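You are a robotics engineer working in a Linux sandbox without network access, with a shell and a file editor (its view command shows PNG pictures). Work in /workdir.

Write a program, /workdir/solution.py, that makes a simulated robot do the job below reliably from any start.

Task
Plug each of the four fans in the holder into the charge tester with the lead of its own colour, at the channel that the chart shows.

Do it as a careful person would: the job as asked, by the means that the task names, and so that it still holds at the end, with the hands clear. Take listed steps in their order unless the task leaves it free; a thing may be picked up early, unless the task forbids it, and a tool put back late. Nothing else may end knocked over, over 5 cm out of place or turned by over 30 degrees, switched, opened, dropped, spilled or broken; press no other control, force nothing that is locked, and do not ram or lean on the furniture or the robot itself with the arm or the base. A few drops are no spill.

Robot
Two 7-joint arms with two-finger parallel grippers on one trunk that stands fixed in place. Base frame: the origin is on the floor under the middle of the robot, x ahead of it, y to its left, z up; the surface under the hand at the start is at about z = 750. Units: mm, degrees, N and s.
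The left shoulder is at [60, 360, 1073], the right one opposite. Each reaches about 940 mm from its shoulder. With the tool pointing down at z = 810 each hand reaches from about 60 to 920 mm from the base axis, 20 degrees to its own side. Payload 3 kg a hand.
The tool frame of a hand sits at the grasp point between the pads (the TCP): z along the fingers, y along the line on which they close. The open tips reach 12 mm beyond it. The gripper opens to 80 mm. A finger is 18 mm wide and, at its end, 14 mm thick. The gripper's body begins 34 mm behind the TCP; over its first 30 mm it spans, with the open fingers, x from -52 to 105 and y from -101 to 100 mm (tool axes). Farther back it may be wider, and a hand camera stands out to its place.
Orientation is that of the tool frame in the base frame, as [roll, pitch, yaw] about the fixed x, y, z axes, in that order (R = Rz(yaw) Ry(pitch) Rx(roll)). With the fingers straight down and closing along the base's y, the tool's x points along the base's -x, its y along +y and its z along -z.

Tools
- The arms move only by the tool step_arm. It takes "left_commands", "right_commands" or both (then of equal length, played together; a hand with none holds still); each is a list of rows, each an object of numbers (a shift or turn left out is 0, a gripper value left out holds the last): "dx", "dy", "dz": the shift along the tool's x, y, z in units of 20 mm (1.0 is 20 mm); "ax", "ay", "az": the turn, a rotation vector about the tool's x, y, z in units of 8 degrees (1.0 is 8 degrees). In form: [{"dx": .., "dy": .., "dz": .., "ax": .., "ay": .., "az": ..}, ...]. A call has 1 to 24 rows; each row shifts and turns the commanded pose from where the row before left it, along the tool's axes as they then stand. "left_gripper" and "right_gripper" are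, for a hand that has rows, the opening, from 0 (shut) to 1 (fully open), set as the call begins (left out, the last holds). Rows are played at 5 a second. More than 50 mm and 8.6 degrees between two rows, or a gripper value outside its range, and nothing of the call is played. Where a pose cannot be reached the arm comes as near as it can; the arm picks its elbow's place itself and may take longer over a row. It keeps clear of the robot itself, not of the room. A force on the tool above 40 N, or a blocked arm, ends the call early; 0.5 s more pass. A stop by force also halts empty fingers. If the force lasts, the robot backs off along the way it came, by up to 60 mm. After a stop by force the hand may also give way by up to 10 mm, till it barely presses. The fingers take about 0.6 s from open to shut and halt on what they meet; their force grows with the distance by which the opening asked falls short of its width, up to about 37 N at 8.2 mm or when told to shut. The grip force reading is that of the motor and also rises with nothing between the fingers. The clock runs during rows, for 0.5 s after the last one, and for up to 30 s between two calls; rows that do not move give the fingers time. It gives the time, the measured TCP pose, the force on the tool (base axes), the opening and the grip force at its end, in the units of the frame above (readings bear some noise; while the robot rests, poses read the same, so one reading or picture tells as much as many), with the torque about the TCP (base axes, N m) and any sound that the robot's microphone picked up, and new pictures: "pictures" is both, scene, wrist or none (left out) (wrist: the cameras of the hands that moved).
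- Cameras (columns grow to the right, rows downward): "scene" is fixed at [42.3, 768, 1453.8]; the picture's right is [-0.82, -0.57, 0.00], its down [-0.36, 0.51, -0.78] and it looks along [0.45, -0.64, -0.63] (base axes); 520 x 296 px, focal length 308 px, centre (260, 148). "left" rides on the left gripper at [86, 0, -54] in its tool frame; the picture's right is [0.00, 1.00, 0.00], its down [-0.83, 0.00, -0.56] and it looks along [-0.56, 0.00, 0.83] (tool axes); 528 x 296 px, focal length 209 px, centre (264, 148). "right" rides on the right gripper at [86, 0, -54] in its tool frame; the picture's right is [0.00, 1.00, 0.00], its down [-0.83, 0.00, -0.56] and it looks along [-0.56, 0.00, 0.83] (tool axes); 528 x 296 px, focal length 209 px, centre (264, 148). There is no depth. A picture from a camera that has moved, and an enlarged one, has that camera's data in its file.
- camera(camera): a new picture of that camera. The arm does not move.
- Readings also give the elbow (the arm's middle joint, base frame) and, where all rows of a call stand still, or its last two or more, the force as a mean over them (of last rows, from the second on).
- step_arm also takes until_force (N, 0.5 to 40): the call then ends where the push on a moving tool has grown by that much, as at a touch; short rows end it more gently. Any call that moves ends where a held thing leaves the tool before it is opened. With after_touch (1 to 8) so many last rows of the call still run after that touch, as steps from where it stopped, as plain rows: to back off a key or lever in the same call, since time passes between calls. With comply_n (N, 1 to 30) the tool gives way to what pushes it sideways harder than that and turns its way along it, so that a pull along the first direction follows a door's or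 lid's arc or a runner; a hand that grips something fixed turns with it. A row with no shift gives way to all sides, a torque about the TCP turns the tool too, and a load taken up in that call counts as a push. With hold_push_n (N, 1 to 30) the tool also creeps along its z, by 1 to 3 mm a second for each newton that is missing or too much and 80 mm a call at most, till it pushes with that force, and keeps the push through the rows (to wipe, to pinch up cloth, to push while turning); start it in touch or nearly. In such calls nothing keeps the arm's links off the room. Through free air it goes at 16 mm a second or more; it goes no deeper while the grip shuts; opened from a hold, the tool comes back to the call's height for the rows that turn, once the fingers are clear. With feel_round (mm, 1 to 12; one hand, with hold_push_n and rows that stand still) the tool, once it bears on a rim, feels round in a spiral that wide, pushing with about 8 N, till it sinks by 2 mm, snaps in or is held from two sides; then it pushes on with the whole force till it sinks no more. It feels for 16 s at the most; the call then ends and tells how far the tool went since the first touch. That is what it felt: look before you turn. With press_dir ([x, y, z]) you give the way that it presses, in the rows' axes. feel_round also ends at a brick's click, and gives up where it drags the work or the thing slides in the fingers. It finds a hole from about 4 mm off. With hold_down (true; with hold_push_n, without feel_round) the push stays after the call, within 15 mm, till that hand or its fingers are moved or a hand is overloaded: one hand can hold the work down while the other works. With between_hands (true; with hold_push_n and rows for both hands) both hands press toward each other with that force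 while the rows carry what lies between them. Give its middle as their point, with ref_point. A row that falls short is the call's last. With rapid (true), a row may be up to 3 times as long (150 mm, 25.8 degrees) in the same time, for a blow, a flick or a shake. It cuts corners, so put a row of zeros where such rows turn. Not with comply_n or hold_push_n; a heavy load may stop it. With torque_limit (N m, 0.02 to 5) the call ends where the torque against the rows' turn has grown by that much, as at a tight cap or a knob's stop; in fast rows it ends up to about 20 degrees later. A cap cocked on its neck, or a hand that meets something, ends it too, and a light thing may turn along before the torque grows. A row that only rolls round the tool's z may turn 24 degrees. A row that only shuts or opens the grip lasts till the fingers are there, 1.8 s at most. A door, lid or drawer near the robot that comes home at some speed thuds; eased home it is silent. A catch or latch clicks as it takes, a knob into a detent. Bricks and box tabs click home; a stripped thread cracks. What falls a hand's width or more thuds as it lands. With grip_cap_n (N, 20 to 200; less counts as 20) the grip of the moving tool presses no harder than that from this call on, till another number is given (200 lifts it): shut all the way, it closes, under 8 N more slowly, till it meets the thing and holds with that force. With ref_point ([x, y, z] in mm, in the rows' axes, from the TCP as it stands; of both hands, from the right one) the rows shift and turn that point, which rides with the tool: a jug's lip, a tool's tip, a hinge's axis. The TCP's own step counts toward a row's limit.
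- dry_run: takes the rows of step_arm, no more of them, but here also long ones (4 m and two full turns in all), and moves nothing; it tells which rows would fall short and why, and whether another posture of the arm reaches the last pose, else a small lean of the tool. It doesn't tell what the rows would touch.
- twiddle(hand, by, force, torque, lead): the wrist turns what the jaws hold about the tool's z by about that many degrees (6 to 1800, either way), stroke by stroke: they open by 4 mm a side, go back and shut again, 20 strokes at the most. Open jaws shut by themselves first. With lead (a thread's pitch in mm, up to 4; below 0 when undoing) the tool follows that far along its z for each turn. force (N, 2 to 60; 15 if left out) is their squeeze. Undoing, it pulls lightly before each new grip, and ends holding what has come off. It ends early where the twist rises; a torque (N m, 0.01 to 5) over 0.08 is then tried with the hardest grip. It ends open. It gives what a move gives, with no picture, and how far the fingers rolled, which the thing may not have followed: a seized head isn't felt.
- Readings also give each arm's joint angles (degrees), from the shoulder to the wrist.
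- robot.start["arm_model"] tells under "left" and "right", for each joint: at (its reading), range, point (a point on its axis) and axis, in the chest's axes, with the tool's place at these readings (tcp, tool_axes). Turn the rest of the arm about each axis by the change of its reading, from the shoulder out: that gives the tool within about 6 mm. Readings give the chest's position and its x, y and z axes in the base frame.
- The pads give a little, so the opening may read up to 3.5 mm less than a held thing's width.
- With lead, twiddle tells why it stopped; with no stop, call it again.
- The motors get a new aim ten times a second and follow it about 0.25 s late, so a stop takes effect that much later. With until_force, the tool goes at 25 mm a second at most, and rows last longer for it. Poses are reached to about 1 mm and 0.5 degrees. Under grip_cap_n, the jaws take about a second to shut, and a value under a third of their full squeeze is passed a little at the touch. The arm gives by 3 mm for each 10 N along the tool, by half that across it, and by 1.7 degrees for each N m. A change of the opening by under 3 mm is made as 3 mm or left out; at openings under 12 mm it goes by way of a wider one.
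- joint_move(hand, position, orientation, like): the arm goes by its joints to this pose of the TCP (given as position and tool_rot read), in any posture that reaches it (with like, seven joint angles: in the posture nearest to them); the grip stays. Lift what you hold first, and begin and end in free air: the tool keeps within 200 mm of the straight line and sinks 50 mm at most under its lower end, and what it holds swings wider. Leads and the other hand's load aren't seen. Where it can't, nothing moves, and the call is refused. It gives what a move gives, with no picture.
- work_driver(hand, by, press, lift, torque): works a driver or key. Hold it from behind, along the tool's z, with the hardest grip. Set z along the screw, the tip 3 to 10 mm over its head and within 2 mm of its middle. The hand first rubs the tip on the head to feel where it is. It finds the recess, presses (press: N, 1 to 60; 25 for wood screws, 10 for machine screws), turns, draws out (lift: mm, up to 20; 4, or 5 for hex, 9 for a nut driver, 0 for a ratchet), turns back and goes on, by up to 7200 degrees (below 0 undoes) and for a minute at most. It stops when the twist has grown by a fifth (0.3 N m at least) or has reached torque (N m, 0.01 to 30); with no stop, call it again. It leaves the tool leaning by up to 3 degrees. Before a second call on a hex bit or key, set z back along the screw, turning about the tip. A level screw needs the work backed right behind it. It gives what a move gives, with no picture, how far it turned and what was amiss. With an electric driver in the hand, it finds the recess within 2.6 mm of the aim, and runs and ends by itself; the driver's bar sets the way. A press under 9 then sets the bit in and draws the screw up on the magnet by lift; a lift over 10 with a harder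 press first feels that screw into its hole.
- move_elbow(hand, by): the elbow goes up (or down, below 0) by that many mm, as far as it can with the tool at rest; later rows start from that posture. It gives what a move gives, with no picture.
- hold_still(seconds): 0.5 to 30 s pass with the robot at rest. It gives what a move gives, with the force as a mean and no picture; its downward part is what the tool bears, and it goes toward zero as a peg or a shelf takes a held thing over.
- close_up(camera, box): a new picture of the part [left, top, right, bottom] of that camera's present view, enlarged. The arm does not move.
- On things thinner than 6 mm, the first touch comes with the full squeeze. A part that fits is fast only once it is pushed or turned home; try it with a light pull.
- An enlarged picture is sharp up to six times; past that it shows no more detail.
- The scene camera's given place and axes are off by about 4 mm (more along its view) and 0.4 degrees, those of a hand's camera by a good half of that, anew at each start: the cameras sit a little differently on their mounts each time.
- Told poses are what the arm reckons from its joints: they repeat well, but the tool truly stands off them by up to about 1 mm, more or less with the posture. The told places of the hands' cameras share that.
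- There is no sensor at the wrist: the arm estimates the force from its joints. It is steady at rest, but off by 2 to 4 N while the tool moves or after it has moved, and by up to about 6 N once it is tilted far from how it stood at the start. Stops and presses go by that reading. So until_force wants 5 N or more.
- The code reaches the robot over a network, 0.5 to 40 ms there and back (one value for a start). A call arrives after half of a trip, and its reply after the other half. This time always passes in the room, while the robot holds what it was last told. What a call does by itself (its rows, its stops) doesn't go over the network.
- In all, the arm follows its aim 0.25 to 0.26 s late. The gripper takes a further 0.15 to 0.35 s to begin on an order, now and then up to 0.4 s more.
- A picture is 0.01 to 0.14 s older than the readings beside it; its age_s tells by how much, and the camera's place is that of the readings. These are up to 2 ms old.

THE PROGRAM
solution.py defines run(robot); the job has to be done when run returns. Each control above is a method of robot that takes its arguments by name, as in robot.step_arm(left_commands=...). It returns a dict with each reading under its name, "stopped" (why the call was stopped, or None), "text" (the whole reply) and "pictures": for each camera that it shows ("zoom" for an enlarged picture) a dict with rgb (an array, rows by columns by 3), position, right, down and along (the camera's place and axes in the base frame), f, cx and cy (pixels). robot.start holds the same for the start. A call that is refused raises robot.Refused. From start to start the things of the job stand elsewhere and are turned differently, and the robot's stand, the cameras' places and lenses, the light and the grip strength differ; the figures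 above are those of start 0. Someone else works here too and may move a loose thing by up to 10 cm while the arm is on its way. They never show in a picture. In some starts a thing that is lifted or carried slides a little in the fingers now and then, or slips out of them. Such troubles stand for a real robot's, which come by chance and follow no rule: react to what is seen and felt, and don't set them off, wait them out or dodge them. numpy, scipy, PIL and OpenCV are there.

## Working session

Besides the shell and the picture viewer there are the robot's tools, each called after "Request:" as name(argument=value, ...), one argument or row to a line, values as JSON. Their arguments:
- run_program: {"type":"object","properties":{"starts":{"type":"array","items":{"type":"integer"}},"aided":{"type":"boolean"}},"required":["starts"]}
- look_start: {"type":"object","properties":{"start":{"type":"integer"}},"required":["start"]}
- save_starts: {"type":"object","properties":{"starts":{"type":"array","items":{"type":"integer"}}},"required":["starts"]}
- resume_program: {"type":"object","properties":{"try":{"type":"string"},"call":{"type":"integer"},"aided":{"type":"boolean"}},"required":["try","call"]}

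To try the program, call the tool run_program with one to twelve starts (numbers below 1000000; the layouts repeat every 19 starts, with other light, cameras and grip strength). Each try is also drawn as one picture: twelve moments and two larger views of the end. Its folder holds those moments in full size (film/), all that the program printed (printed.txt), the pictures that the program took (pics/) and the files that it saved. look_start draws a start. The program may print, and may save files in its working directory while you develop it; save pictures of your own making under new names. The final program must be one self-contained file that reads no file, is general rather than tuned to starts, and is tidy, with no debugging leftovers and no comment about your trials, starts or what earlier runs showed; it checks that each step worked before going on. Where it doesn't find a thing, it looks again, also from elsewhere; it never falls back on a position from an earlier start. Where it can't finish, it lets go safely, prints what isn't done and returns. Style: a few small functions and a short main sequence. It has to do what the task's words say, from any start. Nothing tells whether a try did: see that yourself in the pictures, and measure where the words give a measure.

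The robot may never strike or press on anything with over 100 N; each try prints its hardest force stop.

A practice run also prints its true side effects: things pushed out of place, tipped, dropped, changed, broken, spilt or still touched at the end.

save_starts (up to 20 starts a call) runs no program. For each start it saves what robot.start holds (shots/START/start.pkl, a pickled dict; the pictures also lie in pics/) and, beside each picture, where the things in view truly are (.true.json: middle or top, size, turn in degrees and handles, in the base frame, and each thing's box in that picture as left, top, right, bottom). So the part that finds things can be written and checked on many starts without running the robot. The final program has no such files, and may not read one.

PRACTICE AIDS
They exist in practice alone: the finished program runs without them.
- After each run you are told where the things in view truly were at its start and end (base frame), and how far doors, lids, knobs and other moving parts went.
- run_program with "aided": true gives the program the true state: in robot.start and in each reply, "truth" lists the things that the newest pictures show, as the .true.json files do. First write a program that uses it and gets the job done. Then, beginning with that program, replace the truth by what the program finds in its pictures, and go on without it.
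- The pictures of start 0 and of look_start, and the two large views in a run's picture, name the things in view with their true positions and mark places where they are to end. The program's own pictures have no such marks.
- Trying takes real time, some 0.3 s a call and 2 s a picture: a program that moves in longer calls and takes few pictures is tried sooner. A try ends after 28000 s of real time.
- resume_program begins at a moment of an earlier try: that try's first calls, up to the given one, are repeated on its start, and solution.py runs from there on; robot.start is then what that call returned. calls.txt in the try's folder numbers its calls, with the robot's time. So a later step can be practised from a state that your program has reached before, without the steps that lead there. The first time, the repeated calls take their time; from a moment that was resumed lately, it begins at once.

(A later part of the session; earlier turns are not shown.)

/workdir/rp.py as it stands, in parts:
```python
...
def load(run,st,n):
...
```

```bash
cd /workdir && sed -n 420,900p main.py
```

```text
    for sign in (-1, 1):
        steps.append(level(sign * (width + gap), height * along) - level(sign * (width - gap), height * along))
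        steps.append(level(width * along, sign * (height + gap)) - level(width * along, sign * (height - gap)))
    return (np.mean(steps, 0) + np.min(steps, 0)) / 2


def find_row(picture, middle, kind):
    """The four evenly spaced sockets near a point, from left to right."""
    points = grid(middle, 80, 220, 1)
    score = cv2.dilate(np.maximum(socket_score(picture, points, 0, kind, 1.4), 0), np.ones((3, 3)))
    lefts, best = kind.pitch * np.array([1.5, 0.5, -0.5, -1.5]), None
    for heading in np.arange(-30, 31):
        shifts = np.round(Place(np.zeros(3), heading).at(0, lefts)[:, :2]).astype(int)
        total = sum(np.sqrt(np.roll(score, -shift, (0, 1))) for shift in shifts)
        if best is None or total.max() > best[0]:
            best = total.max(), Place(points[peak(total)], heading)
    return [Place(point, best[1].heading) for point in best[1].at(0, lefts)]


def measure_socket(hand, socket, kind):
    """Puts a socket's place right by a close look at it; false if it isn't there."""
    hand.align(pose_at(socket, -30, 60, 0))
    points = grid(socket.point, 8, 8, 0.2)
    score = socket_score(hand.look_at(socket.point, 4), points, socket.heading, kind, 0.5)
    if score.max() > 0.15:
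        socket.point = points[score > 0.9 * score.max()].mean(0)
    return score.max() > 0.15


def find_sockets(hand, kind):
    """The sockets of a station from left to right, and the tones of what is above them."""
    for x, y in ((480, 0), (560, 0), (480, 200), (480, -200), (420, 0)):
        hand.move(np.array([x, y + 115 + 215 * hand.outward, 1200, 0, 0]), opening=80)
        middle = spot_station(hand, kind)
        if middle is None:
            continue
        hand.swing(np.r_[middle + (-45, 0, 105), 0, 10])
        picture = hand.look_at(middle, 1.3)
        sockets = find_row(picture, middle, kind)
        if all(measure_socket(hand, socket, kind) for socket in sockets):
            across = sockets[0].point - sockets[-1].point
            for socket in sockets:
                socket.heading = np.degrees(np.arctan2(-across[0], across[1]))
            table = middling(sample(picture, grid(np.r_[middle[0] - 60, middle[1], TABLE], 30, 100, 2)))
            tops = [middling(sample(picture, grid(socket.at(15, 0, 16), 6, 8, 1))) for socket in sockets]
            return sockets, tone(np.array(tops), table)
    raise Stuck(f'the sockets for the {kind.name} plugs were not found')


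def digit_scores(ink):
    """How like each digit the last character in a patch of ink is."""
    glyphs = [glyph for glyph in blobs(ink) if glyph.any(1).sum() > 0.4 * len(ink) and glyph.sum() > 3 * len(ink) / 2]
    if len(glyphs) < 2:
        return None
    rows, columns = np.nonzero(max(glyphs, key=lambda glyph: np.nonzero(glyph)[1].mean()))
    half, middle = 0.26 * np.ptp(rows), (columns.min() + columns.max()) / 2
    patch = ink[rows.min():rows.max() + 1, max(round(middle - half), 0):round(middle + half) + 1]
    seen = cv2.resize(patch.astype(np.float32), (6, 7), interpolation=cv2.INTER_AREA).ravel()
    return {digit: np.corrcoef(seen, [c == '#' for c in art.replace(' ', '')])[0, 1] for digit, art in DIGITS.items()}


def read_chart(picture):
    """The channel of each colour: the number at the end of its bar. White gets the one left over."""
    rgb = cv2.resize(picture['rgb'][::-1, ::-1], None, fx=2, fy=2)
    paper = cv2.morphologyEx(rgb, cv2.MORPH_CLOSE, np.ones((35, 35), np.uint8))
    darkness = 1 - rgb[..., 1] / (paper[..., 1] + 1)
    bars = [bar for bar in blobs(opened(darkness > 0.22, 5, 60)) if bar.any(0).sum() > max(160, 6 * bar.any(1).sum())]
    bars = [bar for bar in bars if paper[bar].mean() > 0.8 * np.percentile(paper, 80)][:3]
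    if len(bars) < 3:
        return None
    tones = np.array([tone(middling(rgb[bar]), middling(paper[bar])) for bar in bars]) + TONES['white']
    colours = name_colours(tones, ('pink', 'purple', 'black')) + ('white',)
    length, scores = min(bar.any(0).sum() for bar in bars), []
    for bar in bars:
        right = np.nonzero(bar.any(0))[0].max()
        row = np.nonzero(bar[:, right - 20:])[0].mean()
        patch = darkness[max(int(row - 0.16 * length), 0):int(row + 0.06 * length), right + 4:right + int(0.42 * length)]
        scores.append(digit_scores(patch > 0.55 * patch.max()) if patch.size else None)
    if None in scores:
        return None
    channels = max(permutations(DIGITS), key=lambda order: sum(score[d] for score, d in zip(scores, order)))
    if all(score[d] == max(score.values()) > 0.4 for score, d in zip(scores, channels)):
        return dict(zip(colours, channels))


def find_chart(hand, socket):
    """Looks for the chart behind the tester until it reads clearly."""
    for left, up, zoom in ((-20, 290, 1.6), (40, 320, 1.4), (-120, 320, 1.4), (160, 320, 1.4), (0, 380, 1.2)):
        hand.move(pose_at(socket, 20, up, 30, left))
        channels = read_chart(hand.look_at(socket.at(305, left, 95), zoom))
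        if channels:
            return channels
    raise Stuck('the chart could not be read')


# ---------------------------------------------------------------- plugs on the table

@lru_cache(maxsize=None)
def plug_pattern(kind, heading, lean, step):
    """Weights that sum a colour's share to about 1 on a plug of it and to little anywhere else."""
    points = grid(np.zeros(3), RIM, RIM, step)
    levels = [Place(up * np.r_[lean, 0], heading).offsets(points) for up in (-1, 0, 1)]

    def outside(back, front, width):
        return np.min([np.maximum(np.maximum(back - ahead, ahead - front), abs(left) - width / 2)
                       for ahead, left in levels], 0)

    half = kind.length / 2
    body = outside(-half, half, kind.width)
    inside = ramp(body, 0, -1)
    band = ramp(body, 0, 1) * ramp(body, 4, 3) * (outside(-40, 0, 7) > 0) * (outside(0, 40, kind.tip[1]) > 0.5)
    return (inside / inside.sum() - band / band.sum()).astype(np.float32)


def body_scores(view, colour, kind, points, headings, lean=(0, 0)):
    """How well a plug's body fits at each heading and each point of a grid, but for the grid's rim.

    Black is tried at several levels, since sheen on a plug can be as light as the shadow beside it.
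    """
    def match(image, pattern):
        return cv2.matchTemplate(image, pattern, cv2.TM_CCORR)

    strength, hidden = view.value(view.strengths[colour], points), view.value(view.cables_over(colour), points)
    levels = [ramp(strength, 0.8 * level, 1.25 * level) for level in ((0.24, 0.36, 0.55) if colour == 'black' else (0.45,))]
    scores = []
    for heading in headings:
        pattern = plug_pattern(kind, heading, lean, round(points[1, 0, 0] - points[0, 0, 0], 1))
        seen = np.max([match(level, pattern) for level in levels], 0)
        scores.append(seen * (1 + np.minimum(match(hidden, np.maximum(pattern, 0)), 0.3)))
    return np.array(scores)


def cable_score(view, colour, kind, plug):
    """Near 1 where a cable leaves at the back of a plug and none goes on from its tip."""
    radius, angle = np.mgrid[4:24:2, -0.7:0.7:0.04]
    along, across = kind.length / 2 + radius * np.cos(angle), radius * np.sin(angle)
    behind, ahead = (ramp(view.value(view.strengths[colour], plug.at(way, across)).max(1), 0.2, 0.55).mean()
                     for way in (-along, along + kind.tip[0]))
    return behind - ahead


def fit_plug(view, colour, kind, plug, turns, reach):
    """The score and place of the plug that fits a view best, near a guess."""
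    near = np.r_[plug.point[:2], view.points[0, 0, 2]]
    lean = (kind.height / 2 - 1) * (near - view.camera)[:2] / (view.camera - near)[2]
    headings = plug.heading + turns
    points = grid(near, RIM + reach, RIM + reach, view.step)
    scores = body_scores(view, colour, kind, points, headings, tuple(lean.round()))
    best, row, column = peak(scores)
    plug = Place(grid(near, reach, reach, view.step)[row, column], headings[best])
    return 0.7 * scores.max() + 0.3 * cable_score(view, colour, kind, plug), plug


def fit_either_way(view, end, plug, turns, reach):
    """The best fit of an end's plug, lying flat or, as is less likely, standing on its edge."""
    flat, upright = (fit_plug(view, end.colour, kind, plug, turns, reach) for kind in (end.kind, end.kind.on_edge()))
    return flat if flat[0] > upright[0] - 0.1 else (upright[0] - 0.1, upright[1])


def plug_guesses(view, end, allowed):
    """The few places in the allowed part of a view that look most like the plug of an end."""
    headings, points = np.arange(0, 180, 15), view.points[::2, ::2]
    scores = body_scores(view, end.colour, end.kind, points, headings)
    points = points[RIM // 2:-RIM // 2, RIM // 2:-RIM // 2]
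    best, guesses = scores.max(0) * view.value(allowed, points), []
    for row, column in np.argwhere((best > 0.35) & (best == cv2.dilate(best, np.ones((9, 9))))):
        for turn in (0, 180):
            guess = Place(points[row, column], end.unwound(headings[scores[:, row, column].argmax()] + turn))
            if all(np.linalg.norm(guess.point - decoy) > 12 for decoy in end.decoys):
                guesses.append((0.7 * best[row, column] + 0.3 * cable_score(view, end.colour, end.kind, guess), guess))
    return [guess for score, guess in sorted(guesses, key=lambda guess: -guess[0])[:3] if score > 0.4]


def find_plug(view, end, allowed, ends):
    """Where the plug of an end lies, or None. The lead's other plug, while loose, fits the other kind better."""
    other = next(other for other in ends if other.socket is end.far_socket)
    fits, turns = [], np.arange(-12, 13, 4)
    for guess in plug_guesses(view, end, allowed):
        score, plug = fit_either_way(view, end, guess, turns, 9)
        if not other.plugged:
            score -= 3 * max(fit_plug(view, end.colour, other.kind, guess, turns, 9)[0] - score - 0.08, 0)
        fits.append((score - 0.25 * ramp(np.linalg.norm(plug.point - end.far_socket.point), 280, 160), plug))
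    score, plug = max(fits, key=lambda fit: fit[0], default=(0, None))
    return plug if score > 0.55 else None


# ---------------------------------------------------------------- choosing a grasp

def opening_for(kind, grasp):
    return kind.length + kind.tip[0] + 12 if grasp.pinch else kind.width + 8


def grasp_pose(plug, kind, grasp):
    """The pose at which the fingertips stand on the table beside a plug."""
    pose = np.array([0, 0, 0, plug.heading + grasp.turn, grasp.tilt], float)
    axes = tool_axes(pose)
    if grasp.pinch:
        tips = plug.at(kind.tip[0] / 2) - np.sign(grasp.tilt) * (4 - abs(grasp.tilt) / 7.5) * axes[:, 0]
    else:
        tips = plug.at(-0.07 * kind.length)
    pose[:3] = np.r_[tips[:2], TABLE + 9 * abs(axes[2, 0])] - 12 * axes[:, 2]
    return pose


def home_pose(end, grasp):
    """The pose at which a plug that was taken from the table is right in its socket."""
    home = Place(end.socket.at(-end.kind.length / 2), end.socket.heading)
    return grasp_pose(home, end.kind, grasp) + (SOCKET_HEIGHT - end.kind.height / 2) * UP


@lru_cache(maxsize=None)
def underside(opening):
    """Points on the underside of the hand, in the tool's axes."""
    def sheet(x, y, z):
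        return [(a, b, z) for a in np.linspace(*x, 5) for b in np.linspace(*y, int(np.ptp(y) / 8) + 2)]

    half = opening / 2
    fingers = [sheet((-9, 9), (side * half, side * (half + thick)), z)
               for side in (-1, 1) for thick, z in ((14, 12), (16, -6), (21, -15), (26, -25))]
    body = sheet((-18, 18), (-100, 100), -35) + sheet((-30, 30), (-100, 100), -70)
    return np.array(sum(fingers, body + sheet((-52, -18), (-17, 17), -45) + sheet((18, 100), (-45, 45), -49)))


def station_front(ends, kind):
    sockets = [end.socket for end in ends if end.kind is kind]
    return Place(np.mean([socket.point for socket in sockets], 0), sockets[0].heading)


class Room:
    """A survey of the table before one station: what lies on it and how high things stand."""

    def __init__(self, hand, ends, kind, left=0.0):
        self.hand, self.ends = hand, ends
        front, left = station_front(ends, kind), left + 50 * hand.outward
        hand.swing(pose_at(front, -80, 205, -28, left))
        hand.align(pose_at(front, -80, 205, -28, left), opening=0)
        pictures = [hand.look(), hand.look([104, 30, 424, 210])]
        self.view = TopView(pictures, np.r_[front.at(-130, left)[:2], TABLE + 4], 220, 340, 1)
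        self.heights = np.zeros(self.view.shown.shape)
        for kind in (SMALL, WIDE):
            for back, half, height in kind.blocks:
                self.raise_box(self.heights, station_front(ends, kind), back, 180, half, height)
        fans, tester = (station_front(ends, kind) for kind in (SMALL, WIDE))
        between = Place((fans.point + tester.point) / 2, fans.heading)
        self.raise_box(self.heights, between, 0, 180, np.linalg.norm(fans.point - between.point), 20)
        self.add_bulky_things()

    def raise_box(self, heights, place, back, front, half, height):
        ahead, left = place.offsets(self.view.points)
        np.maximum(heights, height * ((ahead > back) & (ahead < front) & (abs(left) < half)), out=heights)

    def add_bulky_things(self):
        """Finds the table's outline, and counts whatever is broad and stands on it as in the way."""
        unlike = self.view.covered | ~self.view.shown
        broad = sum((part for part in blobs(opened(unlike, 23, 23)) if part.sum() > 2500), np.zeros_like(unlike))
        beyond = cv2.morphologyEx(broad.astype(np.uint8), cv2.MORPH_CLOSE, np.ones((1, 241), np.uint8))
        bare, outline = opened(~unlike & (beyond == 0), 5, 5), np.zeros_like(beyond)
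        for part in blobs(grown(bare, 13))[:1]:
            cv2.fillConvexPoly(outline, cv2.convexHull(cv2.findNonZero(bare * part)), 1)
        upright = cv2.dilate(outline, np.ones((121, 1), np.uint8), anchor=(0, 120)) > 0
        bulky = opened(broad & self.view.shown & upright & ~grown(self.heights > 0, 41), 23, 23)
        self.table = upright & (self.heights == 0) & ~grown(bulky, 25)
        self.heights = np.maximum(self.heights, 70.0 * bulky)

    def with_plugs(self, ends):
        """The heights of things when some ends are in their sockets."""
        heights = self.heights.copy()
        for end in ends:
            self.raise_box(heights, end.socket, -end.kind.length - 20, 0, end.kind.width / 2 + 4, SOCKET_HEIGHT + 5)
        return heights.astype(np.float32)

    def admits(self, pose, opening, heights):
        """Whether the hand can come down to a pose."""
        points = pose[:3] + underside(opening) @ tool_axes(pose).T
        below = self.view.value(heights, points)[0]
        body = underside(opening)[:, 2] < -30
        return not np.any(((below > 0) | body) & (points[:, 2] < TABLE + below + 2))

    def clutter(self, plug, end, grasp):
        """How much of other leads lies on a plug or where the fingers go, in square cm."""
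        half = opening_for(end.kind, grasp) / 2 + 12
        ahead, left = (half, 9) if grasp.pinch else (11, half)
        points = plug.at(*np.mgrid[-ahead:ahead, -left:left])
        return self.view.value(self.view.others(end.colour), points).sum() / 100

    def grasps(self, plug, end, heights, pinch):
        """The grasps of one sort for which there is room round a plug, the handiest first."""
        if pinch:
            ways = product((-90, 90, -270, 270), (0, -8, 8, -16, 16), (-15, 15, -25, 25, -35, -45))
        else:
            ways = ((turn, 0, -tilt if turn else tilt) for turn in (0, -180, 180) for tilt in (end.kind.tilt, 15, 25))
        found = []
        for turn, skew, tilt in ways:
            grasp = Grasp(pinch, turn + skew, tilt)
            pose = grasp_pose(plug, end.kind, grasp)
            if -200 < self.hand.outward * pose[3] < 150 and self.admits(pose, opening_for(end.kind, grasp), heights):
                awkward = abs(pose[3]) > 90 if pinch else turn != 0
                cost = abs(tilt) + 2 * abs(skew) + 40 * awkward + 100 * (not self.hand.reaches(pose + HOVER * UP))
                found.append((cost + 25 * end.misses.count(grasp), grasp))
        return [grasp for _, grasp in sorted(found, key=lambda item: item[0])]

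    def grasp_for(self, plug, end, heights, pinch):
        """The handiest grasp of one sort that the arm can carry out, or None."""
        for grasp in self.grasps(plug, end, heights, pinch)[:12]:
            pose = grasp_pose(plug, end.kind, grasp)
            onward = [] if pinch else [pose + 40 * UP, home_pose(end, grasp)]
            if self.hand.can_follow([pose + HOVER * UP, pose] + onward):
                return grasp
        return None

    def overlap(self, points, earlier, margin):
        """How far some points are inside the stretch that the lead of an end will cover once it is in."""
        return np.maximum(margin - self.hand.outward * earlier.socket.offsets(points)[1], 0)

    def free_spot(self, end, plugs):
        """A clear place to lay a plug, from which it can be taken by its sides when its turn comes.

        With each try that has failed, the lead is drawn out further, so that it comes to lie flat.
        """
        view, plug = self.view, plugs[end]
        busy = np.maximum(view.others(end.colour), grown(~self.table, 51)).astype(np.float32)
        points = view.points[::8, ::8].reshape(-1, 3)
        cost = view.value(1500 * cv2.blur(busy, (48, 48)) + 800 * cv2.GaussianBlur(busy, (0, 0), 8), points)[0]
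        cost += 0.5 * np.linalg.norm(points - plug.point, axis=-1) + np.maximum(end.socket.offsets(points)[0] + 160, 0)
        cost += 2 * np.maximum(300 - np.linalg.norm((points - self.hand.shoulder)[:, :2], axis=-1), 0)
        spans, span = (np.linalg.norm(where - end.far_socket.point, axis=-1) for where in (points, plug.point))
        cost += 1.5 * np.maximum(min(span + 50 * end.tries, LEAD_SPAN) - spans, 0) + 1000 * (spans > LEAD_SPAN)
        earlier = list(plugs)[:list(plugs).index(end)]
        if earlier:
            cost += 4 * self.overlap(points, earlier[-1], 60)
        anchor = Place(plug.point, bearing(end.far_socket.at(-130) - plug.point)).at(300)
        for other in plugs.values():
            if other is not plug:
                cost += 4 * np.maximum(35 - distance_to_lines(other.point, anchor, points), 0)
        heights = self.with_plugs(e for e in self.ends if e.plugged or e in earlier)
        for point in points[np.argsort(cost)[:1200]]:
            spot = Place(point, end.unwound(bearing(point - anchor)))
            grasps = self.grasps(Place(point + (12, 0, 0), spot.heading), end, heights, False)
            if self.hand.reaches(np.r_[point + (-10, 0, HOVER + 8), 0, 0]) and any(g.turn == 0 for g in grasps):
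                return spot
        return plug


# ---------------------------------------------------------------- handling a plug

def touch_down(hand, pose):
    """Lowers the hand till it touches, at about a pose, and eases off; false if it met something higher."""
    if not (hand.move(pose + 35 * UP) and hand.align(pose + 10 * UP, step=5, until_force=10)):
        return False
    hand.move(pose - 2 * UP, step=0.8, until_force=5)
    hand.move(hand.pose + 1 * UP)
    return hand.pose[2] < pose[2] + 7.5


def stroke_down(hand, pose, kind):
    """Slides the fingers down a plug's sides, from as high as they find it, so that it lies flat between them
    even where its cable tips it. False if something is in their way."""
    hand.move(pose + 35 * UP)
    for height in (kind.height + 1.5, 0.55 * kind.height):
        if not hand.align(pose + height * UP, step=4, until_force=10):
            return False
        if hand.grip(kind.width - 1.5) > kind.width - 0.6 or height < kind.height:
            hand.move(pose - 6 * UP, step=0.8, until_force=18)
            return True
        hand.grip(kind.width + 8)


def holds(hand, kind, grasp):
    if grasp.pinch:
        return kind.length - 3.5 < hand.width < kind.length + kind.tip[0] + 3
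    return kind.height - 2 < hand.width < kind.width + 2


def holds_square(hand, kind):
    return kind.width - 2.2 < hand.width < kind.width + 0.6


def pick(hand, end, guess, grasp):
    """Takes a last close look at a plug and grips it; gives its place, or None."""
    kind = end.kind
    if not hand.move(grasp_pose(guess, kind, grasp) + HOVER * UP, opening=opening_for(kind, grasp)):
        return None
    view = TopView([hand.look_at(guess.point, 1.8)], np.r_[guess.point[:2], TABLE + kind.height / 2], 50, 50, 0.5)
    score, plug = fit_either_way(view, end, guess, np.arange(-12, 13, 2), 14)
    pose = grasp_pose(plug, kind, grasp)
    if score < 0.5:
        end.decoys.append(guess.point)
    elif touch_down(hand, pose) if grasp.pinch else stroke_down(hand, pose, kind):
        hand.grip(0)
        if holds(hand, kind, grasp):
            return plug
        hand.grip(opening_for(kind, grasp))
    return None


def topple(hand, kind, side):
    """Tips over the plug that stands on its edge between the fingers, with an upward sweep of one of them."""
    across = np.r_[side * hand.axes[:, 1], 0, 0]
    start = hand.pose + (hand.grip(kind.width + 26) - kind.height - 1) / 2 * across + 0.4 * kind.width * UP
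    if hand.move(start, step=5, until_force=10):
        hand.move(start + 0.7 * kind.width * (across + 0.7 * UP), step=1, until_force=10)


def lay(hand, end, spot, grasp):
    """Carries the plug in the hand to a spot and lets go of it there."""
    for tilt in (np.clip(grasp.tilt, -25, 25), grasp.tilt / 3, 0):
        pose = grasp_pose(spot, end.kind, Grasp(grasp.pinch, grasp.turn, tilt))
        if hand.reaches(pose + 40 * UP):
            break
    hand.move(np.r_[hand.pose[:2], max(hand.pose[2], pose[2] + 40), hand.pose[3:]], step=15)
    hand.move(np.r_[pose[:2], hand.pose[2], pose[3:]], step=15)
    touch_down(hand, pose)
    if holds(hand, end.kind, grasp) and hand.width < end.kind.height + 1:
        topple(hand, end.kind, (-1) ** end.tries)
    else:
        hand.grip(opening_for(end.kind, grasp))


def carry(hand, end, home):
    """Brings the plug in the hand before its socket.

    On a way back along its own cable it swings wide, or the slack would coil up and twist the lead.
    """
    ahead, left = Place(home[:3], end.socket.heading).offsets(hand.pose[:3])
    back, path = hand.outward * left, [hand.pose + 40 * UP]
    for out in np.arange(min(70 + 0.55 * back, 215), max(-ahead, 130), -10):
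        wide = np.r_[Place(home[:3], end.socket.heading).at(-out, 0.85 * left, 5), home[3:]]
        if hand.reaches(wide):
            path.append(wide)
            break
    path += [home - 60 * end.inward + 30 * UP, home - 35 * end.inward + 20 * UP]
    return all(hand.move(pose, step=18) for pose in path)


def push(hand, end, rows, **options):
    hand.play([{}] * rows, hold_push_n=24, press_dir=(hand.axes.T @ end.inward[:3]).tolist(), **options)


def let_go(hand, end, grasp):
    """Leaves a plug in its socket."""
    hand.grip(opening_for(end.kind, grasp))
    hand.move(hand.pose - 12 * end.inward + 45 * UP, step=12)


def insert(hand, end, plug, grasp):
    """Carries the plug in the hand to its socket and pushes it in; true if it snapped home."""
    kind, inward = end.kind, end.inward
    home = home_pose(end, grasp) + (hand.pose[2] - grasp_pose(plug, kind, grasp)[2]) * UP
    if not carry(hand, end, home):
        return False
    for spiral in (4, 7):
        if not (holds_square(hand, kind) and hand.move(home - 25 * inward, step=10)):
            return False
        hand.align(home - (kind.tip[0] + 3.5) * inward, step=4, until_force=12)
        hand.sounds.discard('snap')
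        hand.move(home + 5 * inward, step=1, until_force=15)
        if 'snap' not in hand.sounds and holds_square(hand, kind):
            push(hand, end, 3, feel_round=spiral)
        if 'snap' not in hand.sounds and holds_square(hand, kind):
            push(hand, end, 8)
        if 'snap' in hand.sounds:
            let_go(hand, end, grasp)
            return True
        hand.move(hand.pose - 20 * inward, step=5)
    return False


def press_home(hand, end):
    """Grips a plug in its socket and pushes it fully home; false if the fingers find none there."""
    grasp = Grasp(False, 0, end.kind.tilt)
    pose = home_pose(end, grasp) - 2 * end.inward + 2 * UP
    hand.move(pose - 10 * end.inward + 45 * UP, opening=opening_for(end.kind, grasp))
    hand.move(pose + 20 * UP)
    hand.move(pose, step=4, until_force=6)
    there = hand.grip(0) > end.kind.width - 2.2
    if holds_square(hand, end.kind):
        push(hand, end, 8)
    let_go(hand, end, grasp)
    return there
```

```bash
cd /workdir && sed -n 900,1010p main.py; cat dev.py; cat mk.py; cat sm.py; cat lg.sh; cat ed.py; cat pv.py; cat rp.py
```

```text
def next_move(room, plugs):
    """What is best done next: an end, the grasp for it and whether it is only to be laid elsewhere."""
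    options, first = [], next(iter(plugs), None)
    now = room.with_plugs(end for end in room.ends if end.plugged)
    then = room.with_plugs(end for end in room.ends if end.plugged or end is first)
    for rank, (end, plug) in enumerate(plugs.items()):
        in_the_way = end is not first and end.moves < 2 and (
            room.overlap(plug.point, first, 35) > 0 or not any(room.grasps(plug, end, then, p) for p in (False, True)))
        for pinch in (False, True):
            grasp = room.grasp_for(plug, end, now, pinch)
            if grasp:
                cost = 1.5 * room.clutter(plug, end, grasp) + end.tries + pinch * (1 + 1.5 * end.moves)
                cost += 2 * sum(miss.pinch == pinch for miss in end.misses)
                options.append((cost + (-6 if in_the_way else 3 * rank), end, grasp, pinch or in_the_way))
    return min(options, key=lambda option: option[0])[1:] if options else None


def survey(hand, kind, ends, loose):
    """Looks for some loose plugs, from other places too if need be; gives the room, the plugs and the next move."""
    for left in (0, -120, 120, 0):
        room = Room(hand, ends, kind, left)
        plugs = {end: plug for end in loose if (plug := find_plug(room.view, end, room.table, ends))}
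        move = next_move(room, plugs)
        if move:
            return room, plugs, move
        if left > 0:
            for end in loose:
                end.decoys.clear()
    return None


def plug_in(hand, kind, ends):
    """Plugs in the loose ends of one kind, those nearest the other station first."""
    mine = sorted((end for end in ends if end.kind is kind), key=lambda end: end.socket.point[1] * hand.outward)
    for _ in range(28):
        loose = [end for end in mine if not end.plugged]
        found = loose and survey(hand, kind, ends, loose)
        if not found:
            break
        room, plugs, (end, grasp, relocate) = found
        plug = pick(hand, end, plugs[end], grasp)
        if plug is None:
            end.misses.append(grasp)
            continue
        for other in loose:
            del other.decoys[:-2]
        end.moves += relocate
        end.tries += not relocate
        end.plugged = not relocate and holds_square(hand, kind) and insert(hand, end, plug, grasp)
        if not end.plugged and holds(hand, kind, grasp):
            lay(hand, end, room.free_spot(end, plugs), grasp)
    hand.stow()


def press_all(hand, kind, ends):
    """Makes sure of the plugs of one kind: leads that were moved later may have tugged at them."""
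    hand.swing(pose_at(station_front(ends, kind), -40, 110, 0))
    for end in ends:
        if end.kind is kind and end.plugged:
            end.plugged = press_home(hand, end)
    hand.stow()


def plan_ends(left, right):
    """Finds the sockets and reads the chart; gives the eight ends of the four leads."""
    left.stow()
    channels, _ = find_sockets(right, WIDE)
    chart = find_chart(right, channels[0])
    right.stow()
    fans, tones = find_sockets(left, SMALL)
    ends = []
    for colour, fan in zip(name_colours(tones, TONES), fans):
        channel = channels[chart[colour] - 1]
        ends += [End(colour, SMALL, fan, channel), End(colour, WIDE, channel, fan)]
    return ends


def do_job(left, right):
    """Gives the ends that are still loose."""
    left.calibrate()
    right.calibrate()
    ends = plan_ends(left, right)
    for _ in range(3):
        plug_in(left, SMALL, ends)
        plug_in(right, WIDE, ends)
        left.sounds.clear()
        press_all(right, WIDE, ends)
        press_all(left, SMALL, ends)
        if all(end.plugged for end in ends) and 'pop' not in left.sounds:
            break
    return [end for end in ends if not end.plugged]


def run(robot):
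    sounds = set()
    left, right = Hand(robot, 'left', sounds), Hand(robot, 'right', sounds)
    try:
        for end in do_job(left, right):
            print(f'Not done: the {end.kind.name} {end.colour} plug is not in its socket.')
    except (Stuck, robot.Refused) as trouble:
        print(f'Not done: {trouble}.')
        for hand in (left, right):
            hand.grip(40)
            hand.stow()


# ================================================================ development logging
import pickle, re, time, traceback
np.set_printoptions(precision=1, suppress=True, linewidth=220)
LOG = open('log.txt', 'w'); PICS = {}; TRUTH = {}; STATE = dict(n=0, t=0); DATA = []
def log(*a):
    print(f"[{STATE['n']} t={STATE['t']:.0f}]", *a, file=LOG, flush=True)
class Proxy:
    def __init__(self, robot):
        self._r = robot; self.Refused = robot.Refused; self.start = robot.start
        for t in robot.start.get('truth') or []: TRUTH[t['name']] = t
    def __getattr__(self, name):
        f = getattr(self._r, name)
        def call(**k):
            r = f(**k); STATE['n'] += 1; STATE['t'] = r.get('t', STATE['t'])
            for t in r.get('truth') or []: TRUTH[t['name']] = t
            heard = re.findall(r'heard: [^\n]*', r.get('text', ''))
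            if name in ('step_arm', 'joint_move'):
                s = k.get('hand') or ('left' if 'left_commands' in k else 'right')
                opts = {a: b for a, b in k.items() if not a.endswith('commands') and a != 'press_dir'}
                log('   .', name[0], s[0], len(k.get(s + '_commands', [])), np.array(r[s + '_position']), np.array(r[s + '_tool_rot']).round(), 'w', r[s + '_grip_width'],
                    'F', np.array(r[s + '_force']), 'q', np.array(r[s + '_joint angles']).round().astype(int), opts or '', (r['stopped'] or '')[:150], heard or '')
            elif name == 'dry_run' and 'every row' not in r['text']: log('   dry', r['text'][:200])
            if heard: log('HEARD', heard)
            return r
        return call
def true_plug(end):
    t = TRUTH.get(f'{end.kind.name} {end.colour} plug')
    if t is None: return None
    h = wrapped(t['yaw'] + 90)
    return Place(Place(np.array(t['centre'], float), h).at(-end.kind.tip[0] / 2), h), t
def err(plug, end):
    tp = true_plug(end)
    if tp is None or plug is None: return f'{plug} truth {tp and tp[1]}'
    p, t = tp
    return f"at {plug.point} h {plug.heading:.0f} err {((plug.point - p.point) @ turned(p.heading))[:2]} {wrapped(plug.heading - p.heading):.1f} z {t['foot_top_z']} tilt {t['tilt']}"
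def brief(x):
    if isinstance(x, End): return f'{x.kind.name} {x.colour}'
    if isinstance(x, Place): return f'P({x.point} {x.heading:.0f})'
    if isinstance(x, Kind): return x.name
    if isinstance(x, Hand): return x.side
    if isinstance(x, (list, tuple)): return '(' + ', '.join(map(brief, x)) + ')'
    if isinstance(x, (Room, TopView, dict)): return '~'
    return str(x)
def trace(name):
    f = globals().get(name)
    if f is None: return
    def g(*a, **k):
        log('>', name, brief(a), k or ''); r = f(*a, **k); log('<', name, brief(r)); return r
    globals()[name] = g
for _n in 'pick lay insert touch_down next_move find_sockets find_chart press_home topple plug_in'.split(): trace(_n)
_pick = pick
def pick(*a):
    if STATE.get('picks', 0) >= MAXPICKS: raise RuntimeError('dev abort')
    r = _pick(*a); STATE['miss'] = 0 if r else STATE.get('miss', 0) + 1; STATE['picks'] = STATE.get('picks', 0) + 1
    if STATE['miss'] >= 5: raise RuntimeError('dev abort')
    return r
_look = Hand.look
def look(self, box=None):
    p = _look(self, box); key = f"{STATE['n']}{self.side[0]}"
    PICS[key] = dict(p, rgb=p['rgb'].astype(np.uint8), truth=dict(TRUTH), pose=self.pose.copy()); log('   pic', key, box and np.round(box)); return p
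Hand.look = look
_cal = Hand.calibrate
def cal(self):
    if RESUME: self.mount = np.array(RESUME['mounts'][self.side])
    else: _cal(self)
    log('mount', self.side, self.mount.round(2).tolist())
Hand.calibrate = cal
_find_plug = find_plug
def find_plug(view, end, *a):
    r = _find_plug(view, end, *a); log('  find', brief(end), err(r, end)); return r
_fit = fit_either_way
def fit_either_way(view, end, *a):
    r = _fit(view, end, *a)
    if view.step < 0.9: log('  fit %.2f' % r[0], err(r[1], end))
    return r
_plug_in0 = plug_in
def plug_in(hand, kind, ends):
    if RESUME and all(e.plugged for e in ends if e.kind is kind): return
    _plug_in0(hand, kind, ends)
def in_hand(hand, end, grasp):
    if not TRUTH: return
    hand.look([176, 170, 352, 268]); tp = true_plug(end)
    if tp:
        t = tp[1]; log('INHAND', 'rel', (np.array(t['centre']) - hand.pose[:3]) @ turned(end.socket.heading), 'yaw', t['yaw'], 'tilt', t['tilt'], 'h', t['foot_top_z'][1] - t['foot_top_z'][0], 'hand tilt %.0f' % hand.pose[4], 'w', hand.width)
_carry = carry
def carry(hand, end, home):
    r = _carry(hand, end, home); in_hand(hand, end, None); return r
_plan = plan_ends
def plan_ends(*a):
    if RESUME:
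        S = {k: Place(np.array(v[:3]), v[3]) for k, v in RESUME['sockets'].items()}
        ends = [End(c, k, S[f'{k.name} {c}'], S[f'{o.name} {c}'], f'{k.name} {c}' in RESUME['plugged']) for c in TONES for k, o in ((SMALL, WIDE), (WIDE, SMALL))]
        for e in ends:
            if e.plugged: log('already', brief(e))
        if 'experiment' in globals():
            experiment(*a, ends); raise RuntimeError('dev abort')
    else: ends = _plan(*a)
    STATE['ends'] = ends
    w = TRUTH.get('white test fan')
    for e in ends:
        if w:
            X0, yw = w['centre'][0] - 88, w['centre'][1]
            y = yw - 76 * ['white', 'pink', 'purple', 'black'].index(e.colour) if e.kind is SMALL else yw - 305 - 54 * dict(white=2, pink=4, purple=1, black=3)[e.colour]
            log('socket', brief(e), brief(e.socket), 'err', e.socket.point - (X0, y, 796.5))
        else: log('socket', brief(e), brief(e.socket))
    return ends
_run = run
def run(robot):
    t0 = time.process_time()
    try: _run(Proxy(robot))
    except Exception:
        log(traceback.format_exc()); print('dev abort' if 'dev abort' in traceback.format_exc()[-30:] else traceback.format_exc()[-600:])
    log('cpu', time.process_time() - t0)
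    pickle.dump(PICS, open('P.pkl', 'wb'))
# mk.py [run start call] [maxpicks]: builds solution.py; exp.py is appended if EXP=1
import sys,re,os
a=sys.argv[1:];R=None
if len(a)>=3:
    L=open(f'runs/{a[0]}_start{a[1]}/log.txt').read();R=dict(mounts={},sockets={},plugged=[])
    num=lambda s:[float(x) for x in re.findall(r'-?[\d.]+',s)]
    for m in re.finditer(r'mount (\w+) (.*)',L): R['mounts'][m[1]]=num(m[2])
    for m in re.finditer(r'\] socket (\w+ \w+) P\((.*?)\)',L): R['sockets'][m[1]]=num(m[2])
    R['plugged']=re.findall(r'\] already (\w+ \w+)',L)
    for m in re.finditer(r'\[(\d+) t=\d+\] (?:> insert \(\w+, (\w+ \w+)|< insert (True))',L):
        if int(m[1])>int(a[2]): break
        if m[2]: cur=m[2]
        else: R['plugged'].append(cur)
    print(R['plugged']);a=a[3:]
s=open('main.py').read()+f'\nRESUME = {R}\nMAXPICKS = {a[0] if a else 30}\n'+(open('exp.py').read() if os.environ.get('EXP') else '')+open('dev.py').read()
open('solution.py','w').write(s);os.system('python3 -c "import solution" && rm -f log.txt')
import re,sys,glob
for d in sorted(glob.glob(f'runs/{sys.argv[1]}_*')):
    if len(sys.argv)>2 and d.split('start')[1] not in sys.argv[2:]: continue
    out=[];cur=None;miss=[];L=open(d+'/log.txt').read().split('\n');ins=False
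    for l in L:
        m=re.match(r'\[(\d+) t=(\d+)\] (.*)',l)
        if not m:
            if l[:1]!=' ' and ('Error' in l or 'Stuck' in l): out.append(l[:100])
            continue
        n,t,x=m.groups()
        if x.startswith('  find'):
            if ' None truth' in x: out.append('NF:'+x.split()[1][0]+x.split()[2][:2])
            else:
                e=re.search(r'err \[\s*(\S+)\s+(\S+?)\s*\] (\S+)',x)
                if e and (abs(float(e[1]))>12 or abs(float(e[2]))>9): out.append('WRONG:'+x.split()[1][0]+x.split()[2][:2])
        elif x.startswith('> pick'):
            k=re.search(r'(small|wide) (\w+), P\(\[\s*(\S+)\s+(\S+).*\] (\S+)\), Grasp\(pinch=(\w+), turn=(\S+), tilt=(\S+?)\)',x)
            out.append(f"|{n} {k[1][0]}{k[2][:2]}({float(k[3]):.0f},{float(k[4]):.0f},{k[5]}){'P' if k[6]=='True' else 'S' if k[7]=='0' else 'F'}{k[8]}")
        elif x.startswith('  fit'):
            if float(x.split()[1])<.7: out.append('fit'+x.split()[1])
        elif x.startswith('< pick None'): out.append('MISS')
        elif x.startswith('> lay'):
            k=re.search(r'P\(\[\s*(\S+)\s+(\S+)',x);out.append(f'>({float(k[1]):.0f},{float(k[2]):.0f})')
        elif x.startswith('> insert'): ins=0
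        elif x.startswith('< insert'): out.append(('OK' if 'True' in x else 'FAIL')+'f'*ins)
        elif x.startswith('HEARD') and 'snap' not in x or 'pop' in x: out.append(x[6:30]) if x.startswith('HEARD') else None
        elif x.startswith('   . '):
            if 'feel_round' in x: ins+=1
            k=re.search(r'passed its limit at (\d+)',x)
            if k: out.append(f'!{k[1]}N@{n}')
            elif re.search(r'stopped in row.*(left the|blocked|slip)',x): out.append(f'STOP@{n}')
        elif x.startswith('cpu'): out.append(f'|end {t}s cpu {float(x[4:]):.0f}')
        elif x.startswith('> topple'): out.append('TOPPLE')
        elif x.startswith('< press_home'): out.append('ph' if 'True' in x else 'PH-NONE')
        elif x.startswith('INHAND'):
            k=re.search(r'tilt (\d+) h (\S+)',x)
            if abs(int(k[1])-90)>3: out.append('pitch'+k[1])
        elif x.startswith('NOTE'): out.append(x[5:])
    print(d[5:],' '.join(out))
#!/bin/bash
# lg.sh run start from to
awk -v a=$3 -v b=$4 '{n=substr($1,2)+0; if (n>=a && n<=b) print}' runs/$1_start$2/log.txt | grep -v '   pic\|touch_down\|> next_move' | sed -e 's/; the commanded.*//' -e "s/'//g" -e 's/  */ /g' -e 's/ (the readings are from after the stop)//' -e 's/the force on the tool/F/' -e 's/stopped in row/SR/' -e 's/ (\(left\|right\) hand)//' -e "s/{'name.*centre/{/" | cut -c1-${W:-200}
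class E:
    def __init__(s,f='main.py'): s.f=f; s.s=open(f).read()
    def rep(s,a,b,all=False):
        assert a in s.s,a
        assert all or s.s.count(a)==1,('ambiguous',a)
        s.s=s.s.replace(a,b)
    def between(s,a,b,new):
        i=s.s.index(a); j=s.s.index(b,i) if b else len(s.s)
        s.s=s.s[:i]+new+s.s[j:]
    def save(s): open(s.f,'w').write(s.s)
# pv.py cols run:start:call ... first picture at or after each call
import pickle,sys
from show import sheet
ims=[];names=[];C={}
for a in sys.argv[2:]:
    r,st,n=a.split(':');P=C.setdefault((r,st),None) or pickle.load(open(f'runs/{r}_start{st}/P.pkl','rb'));C[r,st]=P
    k=next(k for k in P if int(k[:-1])>=int(n));ims.append(P[k]['rgb'][::-1,::-1]);names.append(f'{st}:{k}')
sheet(ims,int(sys.argv[1]),names=names)
# rp.py run:start:n ... : replay surveys (n = call of last picture)
from t3 import *
H.swing=lambda s,*a,**k:None
H.can_follow=lambda s,p:True
_c={}
def load(run,st,n):
    if (run,st) not in _c: _c.clear();_c[run,st]=pickle.load(open(f'runs/{run}_start{st}/P.pkl','rb'))
    P=_c[run,st];k='l' if f'{n}l' in P else 'r'
    pics=[P[f'{n-1}{k}'],P[f'{n}{k}']];T=pics[1]['truth'];T0=[p['truth'] for p in P.values() if 'white test fan' in p['truth']][0];ends=mkends(T0)
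    kind,side=(M.SMALL,'left') if k=='l' else (M.WIDE,'right')
    for e in ends:
        t=T.get(f'{e.kind.name} {e.colour} plug');e.plugged=bool(t and t['centre'][2]>790)
    room=M.Room(H(side,pics),ends,kind)
    return room,[e for e in ends if e.kind is kind and not e.plugged],T,pics
if __name__=='__main__':
  ims=[]
  for a in sys.argv[1:]:
    run,st,n=a.split(':');room,mine,T,pics=load(run,st,int(n));v=room.view
    rgb=M.sample(fl(pics[0]),v.points);s=M.shows(pics[1],v.points);rgb[s]=M.sample(fl(pics[1]),v.points)[s];rgb[~v.shown]=0
    sh=v.shares;m=np.dstack([sh['pink']+sh['white']+.6*sh['purple'],sh['white']+.6*sh['black'],sh['white']+sh['purple']]).clip(0,1)*255
    m[~room.table]=m[~room.table]*.5+50
    for e in mine:
        p=M.find_plug(v,e,room.table,room.ends);q=tp(T,e) if f'{e.kind.name} {e.colour} plug' in T else None
        print(a,e.colour,p and (p.point[:2],p.heading),q and (q.point[:2],q.heading),q and '%.2f'%M.fit_plug(v,e.colour,e.kind,q,np.arange(-12,13,4),6)[0])
    ims+=[rgb[::-1,::-1].astype(np.uint8),m[::-1,::-1].astype(np.uint8)]
  sheet(ims,2)
```

```bash
cd /workdir && python3 sm.py 025; ls runs/025_start10 runs/025_start10/film; cat t3.py | head -40; cat show.py; nproc
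```

```text
025_start0 |48 sbl(374,372,90)S0 !40N@58 OK |77 spu(460,370,86)P15 >(358,466) |103 spu(360,465,98)S0 OK |131 swh(406,308,98)P-15 >(374,386) |155 spi(394,491,90)S0 OKf |185 swh(338,375,105)S25 OKf |219 wpu(439,-50,-90)P-15 MISS |234 wpu(439,-50,-90)P15 >(342,-55) |263 wpu(341,-51,-109)S6 OKf |296 wpi(392,-4,-94)S6 >(350,-135) |325 wwh(466,-65,-71)P25 >(318,-47) |355 wwh(314,-42,-124)F-6 OKf |386 wbl(384,-149,-90)S6 OK |414 wpi(349,-129,-94)S6 OKf ph ph ph ph ph ph ph ph |end 776s cpu 29
025_start10 |46 sbl(444,310,90)P15 >(367,278) |73 sbl(368,286,128)S0 OKf |104 spi(320,265,90)S25 OKf |132 spu(442,251,68)P15 >(351,238) |154 spu(351,243,112)S0 OKf |182 swh(482,311,52)P15 >(375,310) |205 swh(376,323,109)S0 OKf |239 wpu(445,-262,-90)P15 >(367,-268) |267 wpu(370,-266,-90)S6 OKf |300 wwh(423,-184,-94)P-15 >(367,-164) |326 wwh(365,-164,-90)S6 OKf |356 wbl(482,-198,-75)P-45 MISS |365 wbl(482,-198,-75)P-35 fit0.63 MISS |382 wpi(332,-234,-94)S6 OKf ph ph ph ph ph ph ph WRONG:wbl ph ph ph ph ph ph ph ph ph ph ph ph ph ph |end 1059s cpu 44
025_start4 |58 sbl(264,303,90)F-25 OKf |94 spu(444,380,98)P15 >(374,386) |124 spu(376,388,101)S0 OK |160 swh(398,302,64)P-15 >(374,386) |191 spi(284,378,90)P-25 !40N@197 >(398,330) |216 spi(402,330,67)S0 OK |241 swh(370,388,94)S0 OKf |274 wpu(440,-98,-82)P-15 MISS |289 wpu(440,-98,-82)P15 >(351,-96) |317 wpu(342,-98,-113)S6 >(335,-152) TOPPLE |350 wpu(325,-146,-109)S6 >(335,-192) TOPPLE |383 wpu(353,-186,-82)S6 OKf |415 wwh(471,-66,-75)P25 >(351,-56) |443 wwh(351,-52,-105)S6 OKf |475 wbl(292,-204,-86)S15 OK |503 wpi(260,-116,-101)S6 OKf ph ph ph ph ph ph ph ph |end 882s cpu 35
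025_start7 |51 sbl(368,425,86)S0 OKf |87 spu(457,389,86)P15 >(375,387) |119 spu(375,388,105)S0 OK |151 swh(396,326,53)S0 >(375,387) |183 spi(275,316,98)S25 MISS |196 spi(275,316,94)S25 MISS |211 spi(275,316,98)P-25 !40N@217 >(391,331) |236 swh(375,386,90)S0 OKf |264 spi(395,321,83)P-15 >(375,323) |286 spi(374,326,90)S0 !40N@296 OKf NF:wbl |317 wpu(428,-78,-56)P15 >(336,-96) NF:wbl |344 wpu(336,-94,-98)S6 fit0.56 MISS |365 wpu(336,-94,-98)S15 fit0.65 OKff |402 wwh(442,-49,-75)P15 >(312,-40) |429 wwh(312,-40,-113)S6 OKf NF:wbl |455 wpi(362,-124,-82)S6 OK |482 wbl(374,-89,-82)S6 OK ph ph ph ph ph ph ph ph |end 882s cpu 35
runs/025_start10:
P.pkl
calls.txt
film
film.png
log.txt
pics
printed.txt
solution.py

runs/025_start10/film:
00_0s.png
01_36s.png
02_85s.png
03_125s.png
04_178s.png
05_246s.png
06_385s.png
07_532s.png
08_660s.png
09_770s.png
10_950s.png
11_1059s.png
import pickle,glob,time,sys,numpy as np,cv2,main as M
from show import sheet
np.set_printoptions(precision=1,suppress=True,linewidth=200)
def fl(p): return dict(p,rgb=p['rgb'].astype(np.float32))
COL=['white','pink','purple','black']
def mkends(T):
    X0=T['white test fan']['centre'][0]-88;yw=T['white test fan']['centre'][1];ends=[]
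    for i,c in enumerate(COL):
        f=M.Place(np.array([X0,yw-76*i,796.5]),0);ch=M.Place(np.array([X0,yw-305-54*dict(white=2,pink=4,purple=1,black=3)[c],796.5]),0)
        ends+=[M.End(c,M.SMALL,f,ch),M.End(c,M.WIDE,ch,f)]
    return ends
class H(M.Hand):
    def __init__(s,side,pics): s.side=side;s.outward=1 if side=='left' else -1;s.shoulder=np.array([60,360*s.outward,1073.]);s.pics=list(pics)
    def rise(s):pass
    def align(s,*a,**k):pass
    def look(s,box=None): return fl(s.pics.pop(0))
def tp(T,e):
    t=T[f'{e.kind.name} {e.colour} plug'];h=M.wrapped(t['yaw']+90);return M.Place(M.Place(np.array(t['centre'],float),h).at(-e.kind.tip[0]/2),h)
if __name__=='__main__':
  log=[];_f=M.fit_plug
  def f(*a):
    r=_f(*a);log.append(round(float(r[0]),2));return r
  M.fit_plug=f
  for d in sorted(glob.glob('runs/01[06]_*')):
    P=pickle.load(open(d+'/P.pkl','rb'))
    if 'L2' not in P: continue
    T=pickle.load(open(d+'/T.pkl','rb'));ends=mkends(T)
    for k,kind,side in (('L',M.SMALL,'left'),('R',M.WIDE,'right')):
        t=time.process_time();room=M.Room(H(side,[P[k+'2']]*2),ends,kind);t1=time.process_time();out=[]
        for e in ends:
            if e.kind is kind:
                log.clear();p=M.find_plug(room.view,e,room.table);q=tp(T,e)
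                ok=p and np.linalg.norm((p.point-q.point)[:2])<8 and abs(M.wrapped(p.heading-q.heading))<9
                out.append(('' if ok else 'BAD ')+str(log[:4]).replace(' ',''))
        print(d[-9:],k,'%.1f %.1f'%(t1-t,time.process_time()-t1),*out)
import pickle,sys,numpy as np,cv2
from PIL import Image
def sheet(ims,cols=3,out='tmp/s.png',scale=1,names=None):
    ims=[np.ascontiguousarray(i) for i in ims]
    h=max(i.shape[0] for i in ims); w=max(i.shape[1] for i in ims)
    rows=(len(ims)+cols-1)//cols
    S=np.zeros((rows*h*scale,cols*w*scale,3),np.uint8)
    for k,i in enumerate(ims):
        if i.ndim==2: i=np.dstack([i]*3)
        i=i.copy()
        if scale!=1: i=cv2.resize(i,None,fx=scale,fy=scale,interpolation=cv2.INTER_CUBIC)
        if names: cv2.putText(i,str(names[k]),(3,14),0,.5,(255,255,0),1)
        y,x=k//cols*h*scale,k%cols*w*scale
        S[y:y+i.shape[0],x:x+i.shape[1]]=i
    Image.fromarray(S).save(out)
if __name__=='__main__':
    P=pickle.load(open(sys.argv[1],'rb'))
    cols=int(sys.argv[2]) if len(sys.argv)>2 else 3
    keys=sys.argv[4:] or list(P)
    sheet([P[k]['rgb'] for k in keys],cols,names=keys,scale=int(sys.argv[3]) if len(sys.argv)>3 else 1)
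2
```

```bash
cd /workdir && python3 - <<'E'
import json,glob
for s in range(19):
    T={}
    for f in glob.glob(f'shots/{s}/pics/*.true.json'):
        d=json.load(open(f))
        for t in (d if isinstance(d,list) else d.get('things',d.get('truth'))): T[t['name']]=t
    w=T.get('white test fan')
    X0,yw=w['centre'][0]-88,w['centre'][1]
    print(s,round(X0),round(yw),' '.join(f"{n.split()[0][0]}{n.split()[1][:2]}({t['centre'][0]-X0:.0f},{t['centre'][1]-yw:.0f},{(t['yaw']+90+180)%360-180:.0f})" for n,t in sorted(T.items()) if 'plug' in n))
E
```

```text
0 510 390 sbl(-138,-14,93) spi(-116,106,88) spu(-51,-16,88) swh(-105,-78,98) wbl(-126,-540,-88) wpi(-119,-415,-99) wpu(-72,-547,-92) wwh(-15,-598,-80)
1 510 340 sbl(-160,-66,84) spi(-201,-69,93) spu(-26,-26,85) swh(-6,71,79) wbl(-210,-594,-95) wpi(-174,-598,-92) wpu(-89,-548,-97) wwh(-107,-446,-100)
2 610 340 sbl(-181,10,95) spi(-110,38,80) spu(-47,26,89) swh(-102,-38,91) wbl(-129,-514,-84) wpi(-207,-485,-100) wpu(-59,-505,-91) wwh(-97,-570,-89)
3 560 390 sbl(-156,3,84) spi(-120,54,98) spu(-90,0,87) swh(-129,-79,102) wbl(-212,-526,-96) wpi(-37,-465,-76) wpu(-61,-520,-78) wwh(-176,-603,-99)
4 510 390 sbl(-247,-82,88) spi(-226,-10,92) spu(-66,-6,97) swh(-82,-79,93) wbl(-217,-597,-88) wpi(-246,-534,-92) wpu(-55,-525,-87) wwh(-1,-596,-80)
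5 510 290 sbl(-101,69,84) spu(-38,-10,90) swh(-86,-16,90) wbl(-160,-459,-96) wpi(-210,-474,-94) wpu(-35,-542,-90) wwh(-88,-547,-90)
6 510 340 sbl(-140,35,90) spi(-222,0,90) spu(-62,25,90) swh(-26,-78,99) wbl(-137,-496,-90) wpi(-219,-532,-90) wpu(-56,-497,-85) wwh(-106,-592,-99)
7 510 390 sbl(-143,39,88) spu(-52,3,88) swh(-79,-58,92) wbl(-137,-487,-77) wpi(-134,-593,-79) wpu(-76,-521,-80) wwh(-54,-582,-87)
8 510 340 wbl(-144,-514,-80) wpi(-79,-451,-88) wpu(-24,-587,-86) wwh(-98,-577,-85)
9 510 340 wbl(-148,-581,-90) wpi(-219,-598,-87) wpu(-45,-570,-91) wwh(-86,-454,-96)
10 510 290 sbl(-66,25,89) spu(-43,-34,82) swh(-25,37,81) wbl(-26,-497,-85) wpi(-176,-553,-88) wpu(-65,-557,-91) wwh(-87,-481,-97)
11 610 340 sbl(-82,27,87) spu(-45,46,90) swh(-111,-69,93) wbl(-140,-499,-96) wpi(-211,-581,-91) wpu(-48,-486,-90) wwh(-63,-599,-85)
12 510 340 sbl(-82,61,85) spi(-189,-48,100) spu(-75,-49,93) swh(-6,76,81) wbl(-162,-460,-110) wpi(-101,-570,-81) wpu(-41,-578,-86) wwh(-83,-445,-94)
13 560 290 spu(-29,40,86) wbl(-28,-559,-79) wpi(-212,-593,-92) wpu(-78,-485,-106) wwh(-105,-504,-91)
14 510 440 sbl(-25,74,77) spu(-54,-18,95) swh(-62,47,76) wbl(-146,-440,-104) wpi(-231,-600,-92) wpu(-44,-546,-89) wwh(-93,-484,-94)
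15 510 340 wbl(-190,-552,-97) wpi(-241,-495,-96) wpu(-24,-585,-87) wwh(-95,-475,-89)
16 510 290 wbl(-151,-472,-105) wpi(-223,-507,-95) wpu(-77,-523,-89) wwh(-142,-586,-96)
17 510 390 sbl(-147,-66,84) spu(-47,23,91) swh(-70,-63,88) wbl(-207,-594,-96) wpi(-180,-539,-81) wpu(-33,-509,-89) wwh(-88,-594,-92)
18 560 340 sbl(-159,-8,93) spi(-175,-61,99) spu(-34,16,86) swh(-234,-76,99) wbl(-142,-532,-89) wpi(-108,-582,-86) wpu(-69,-515,-94)
```

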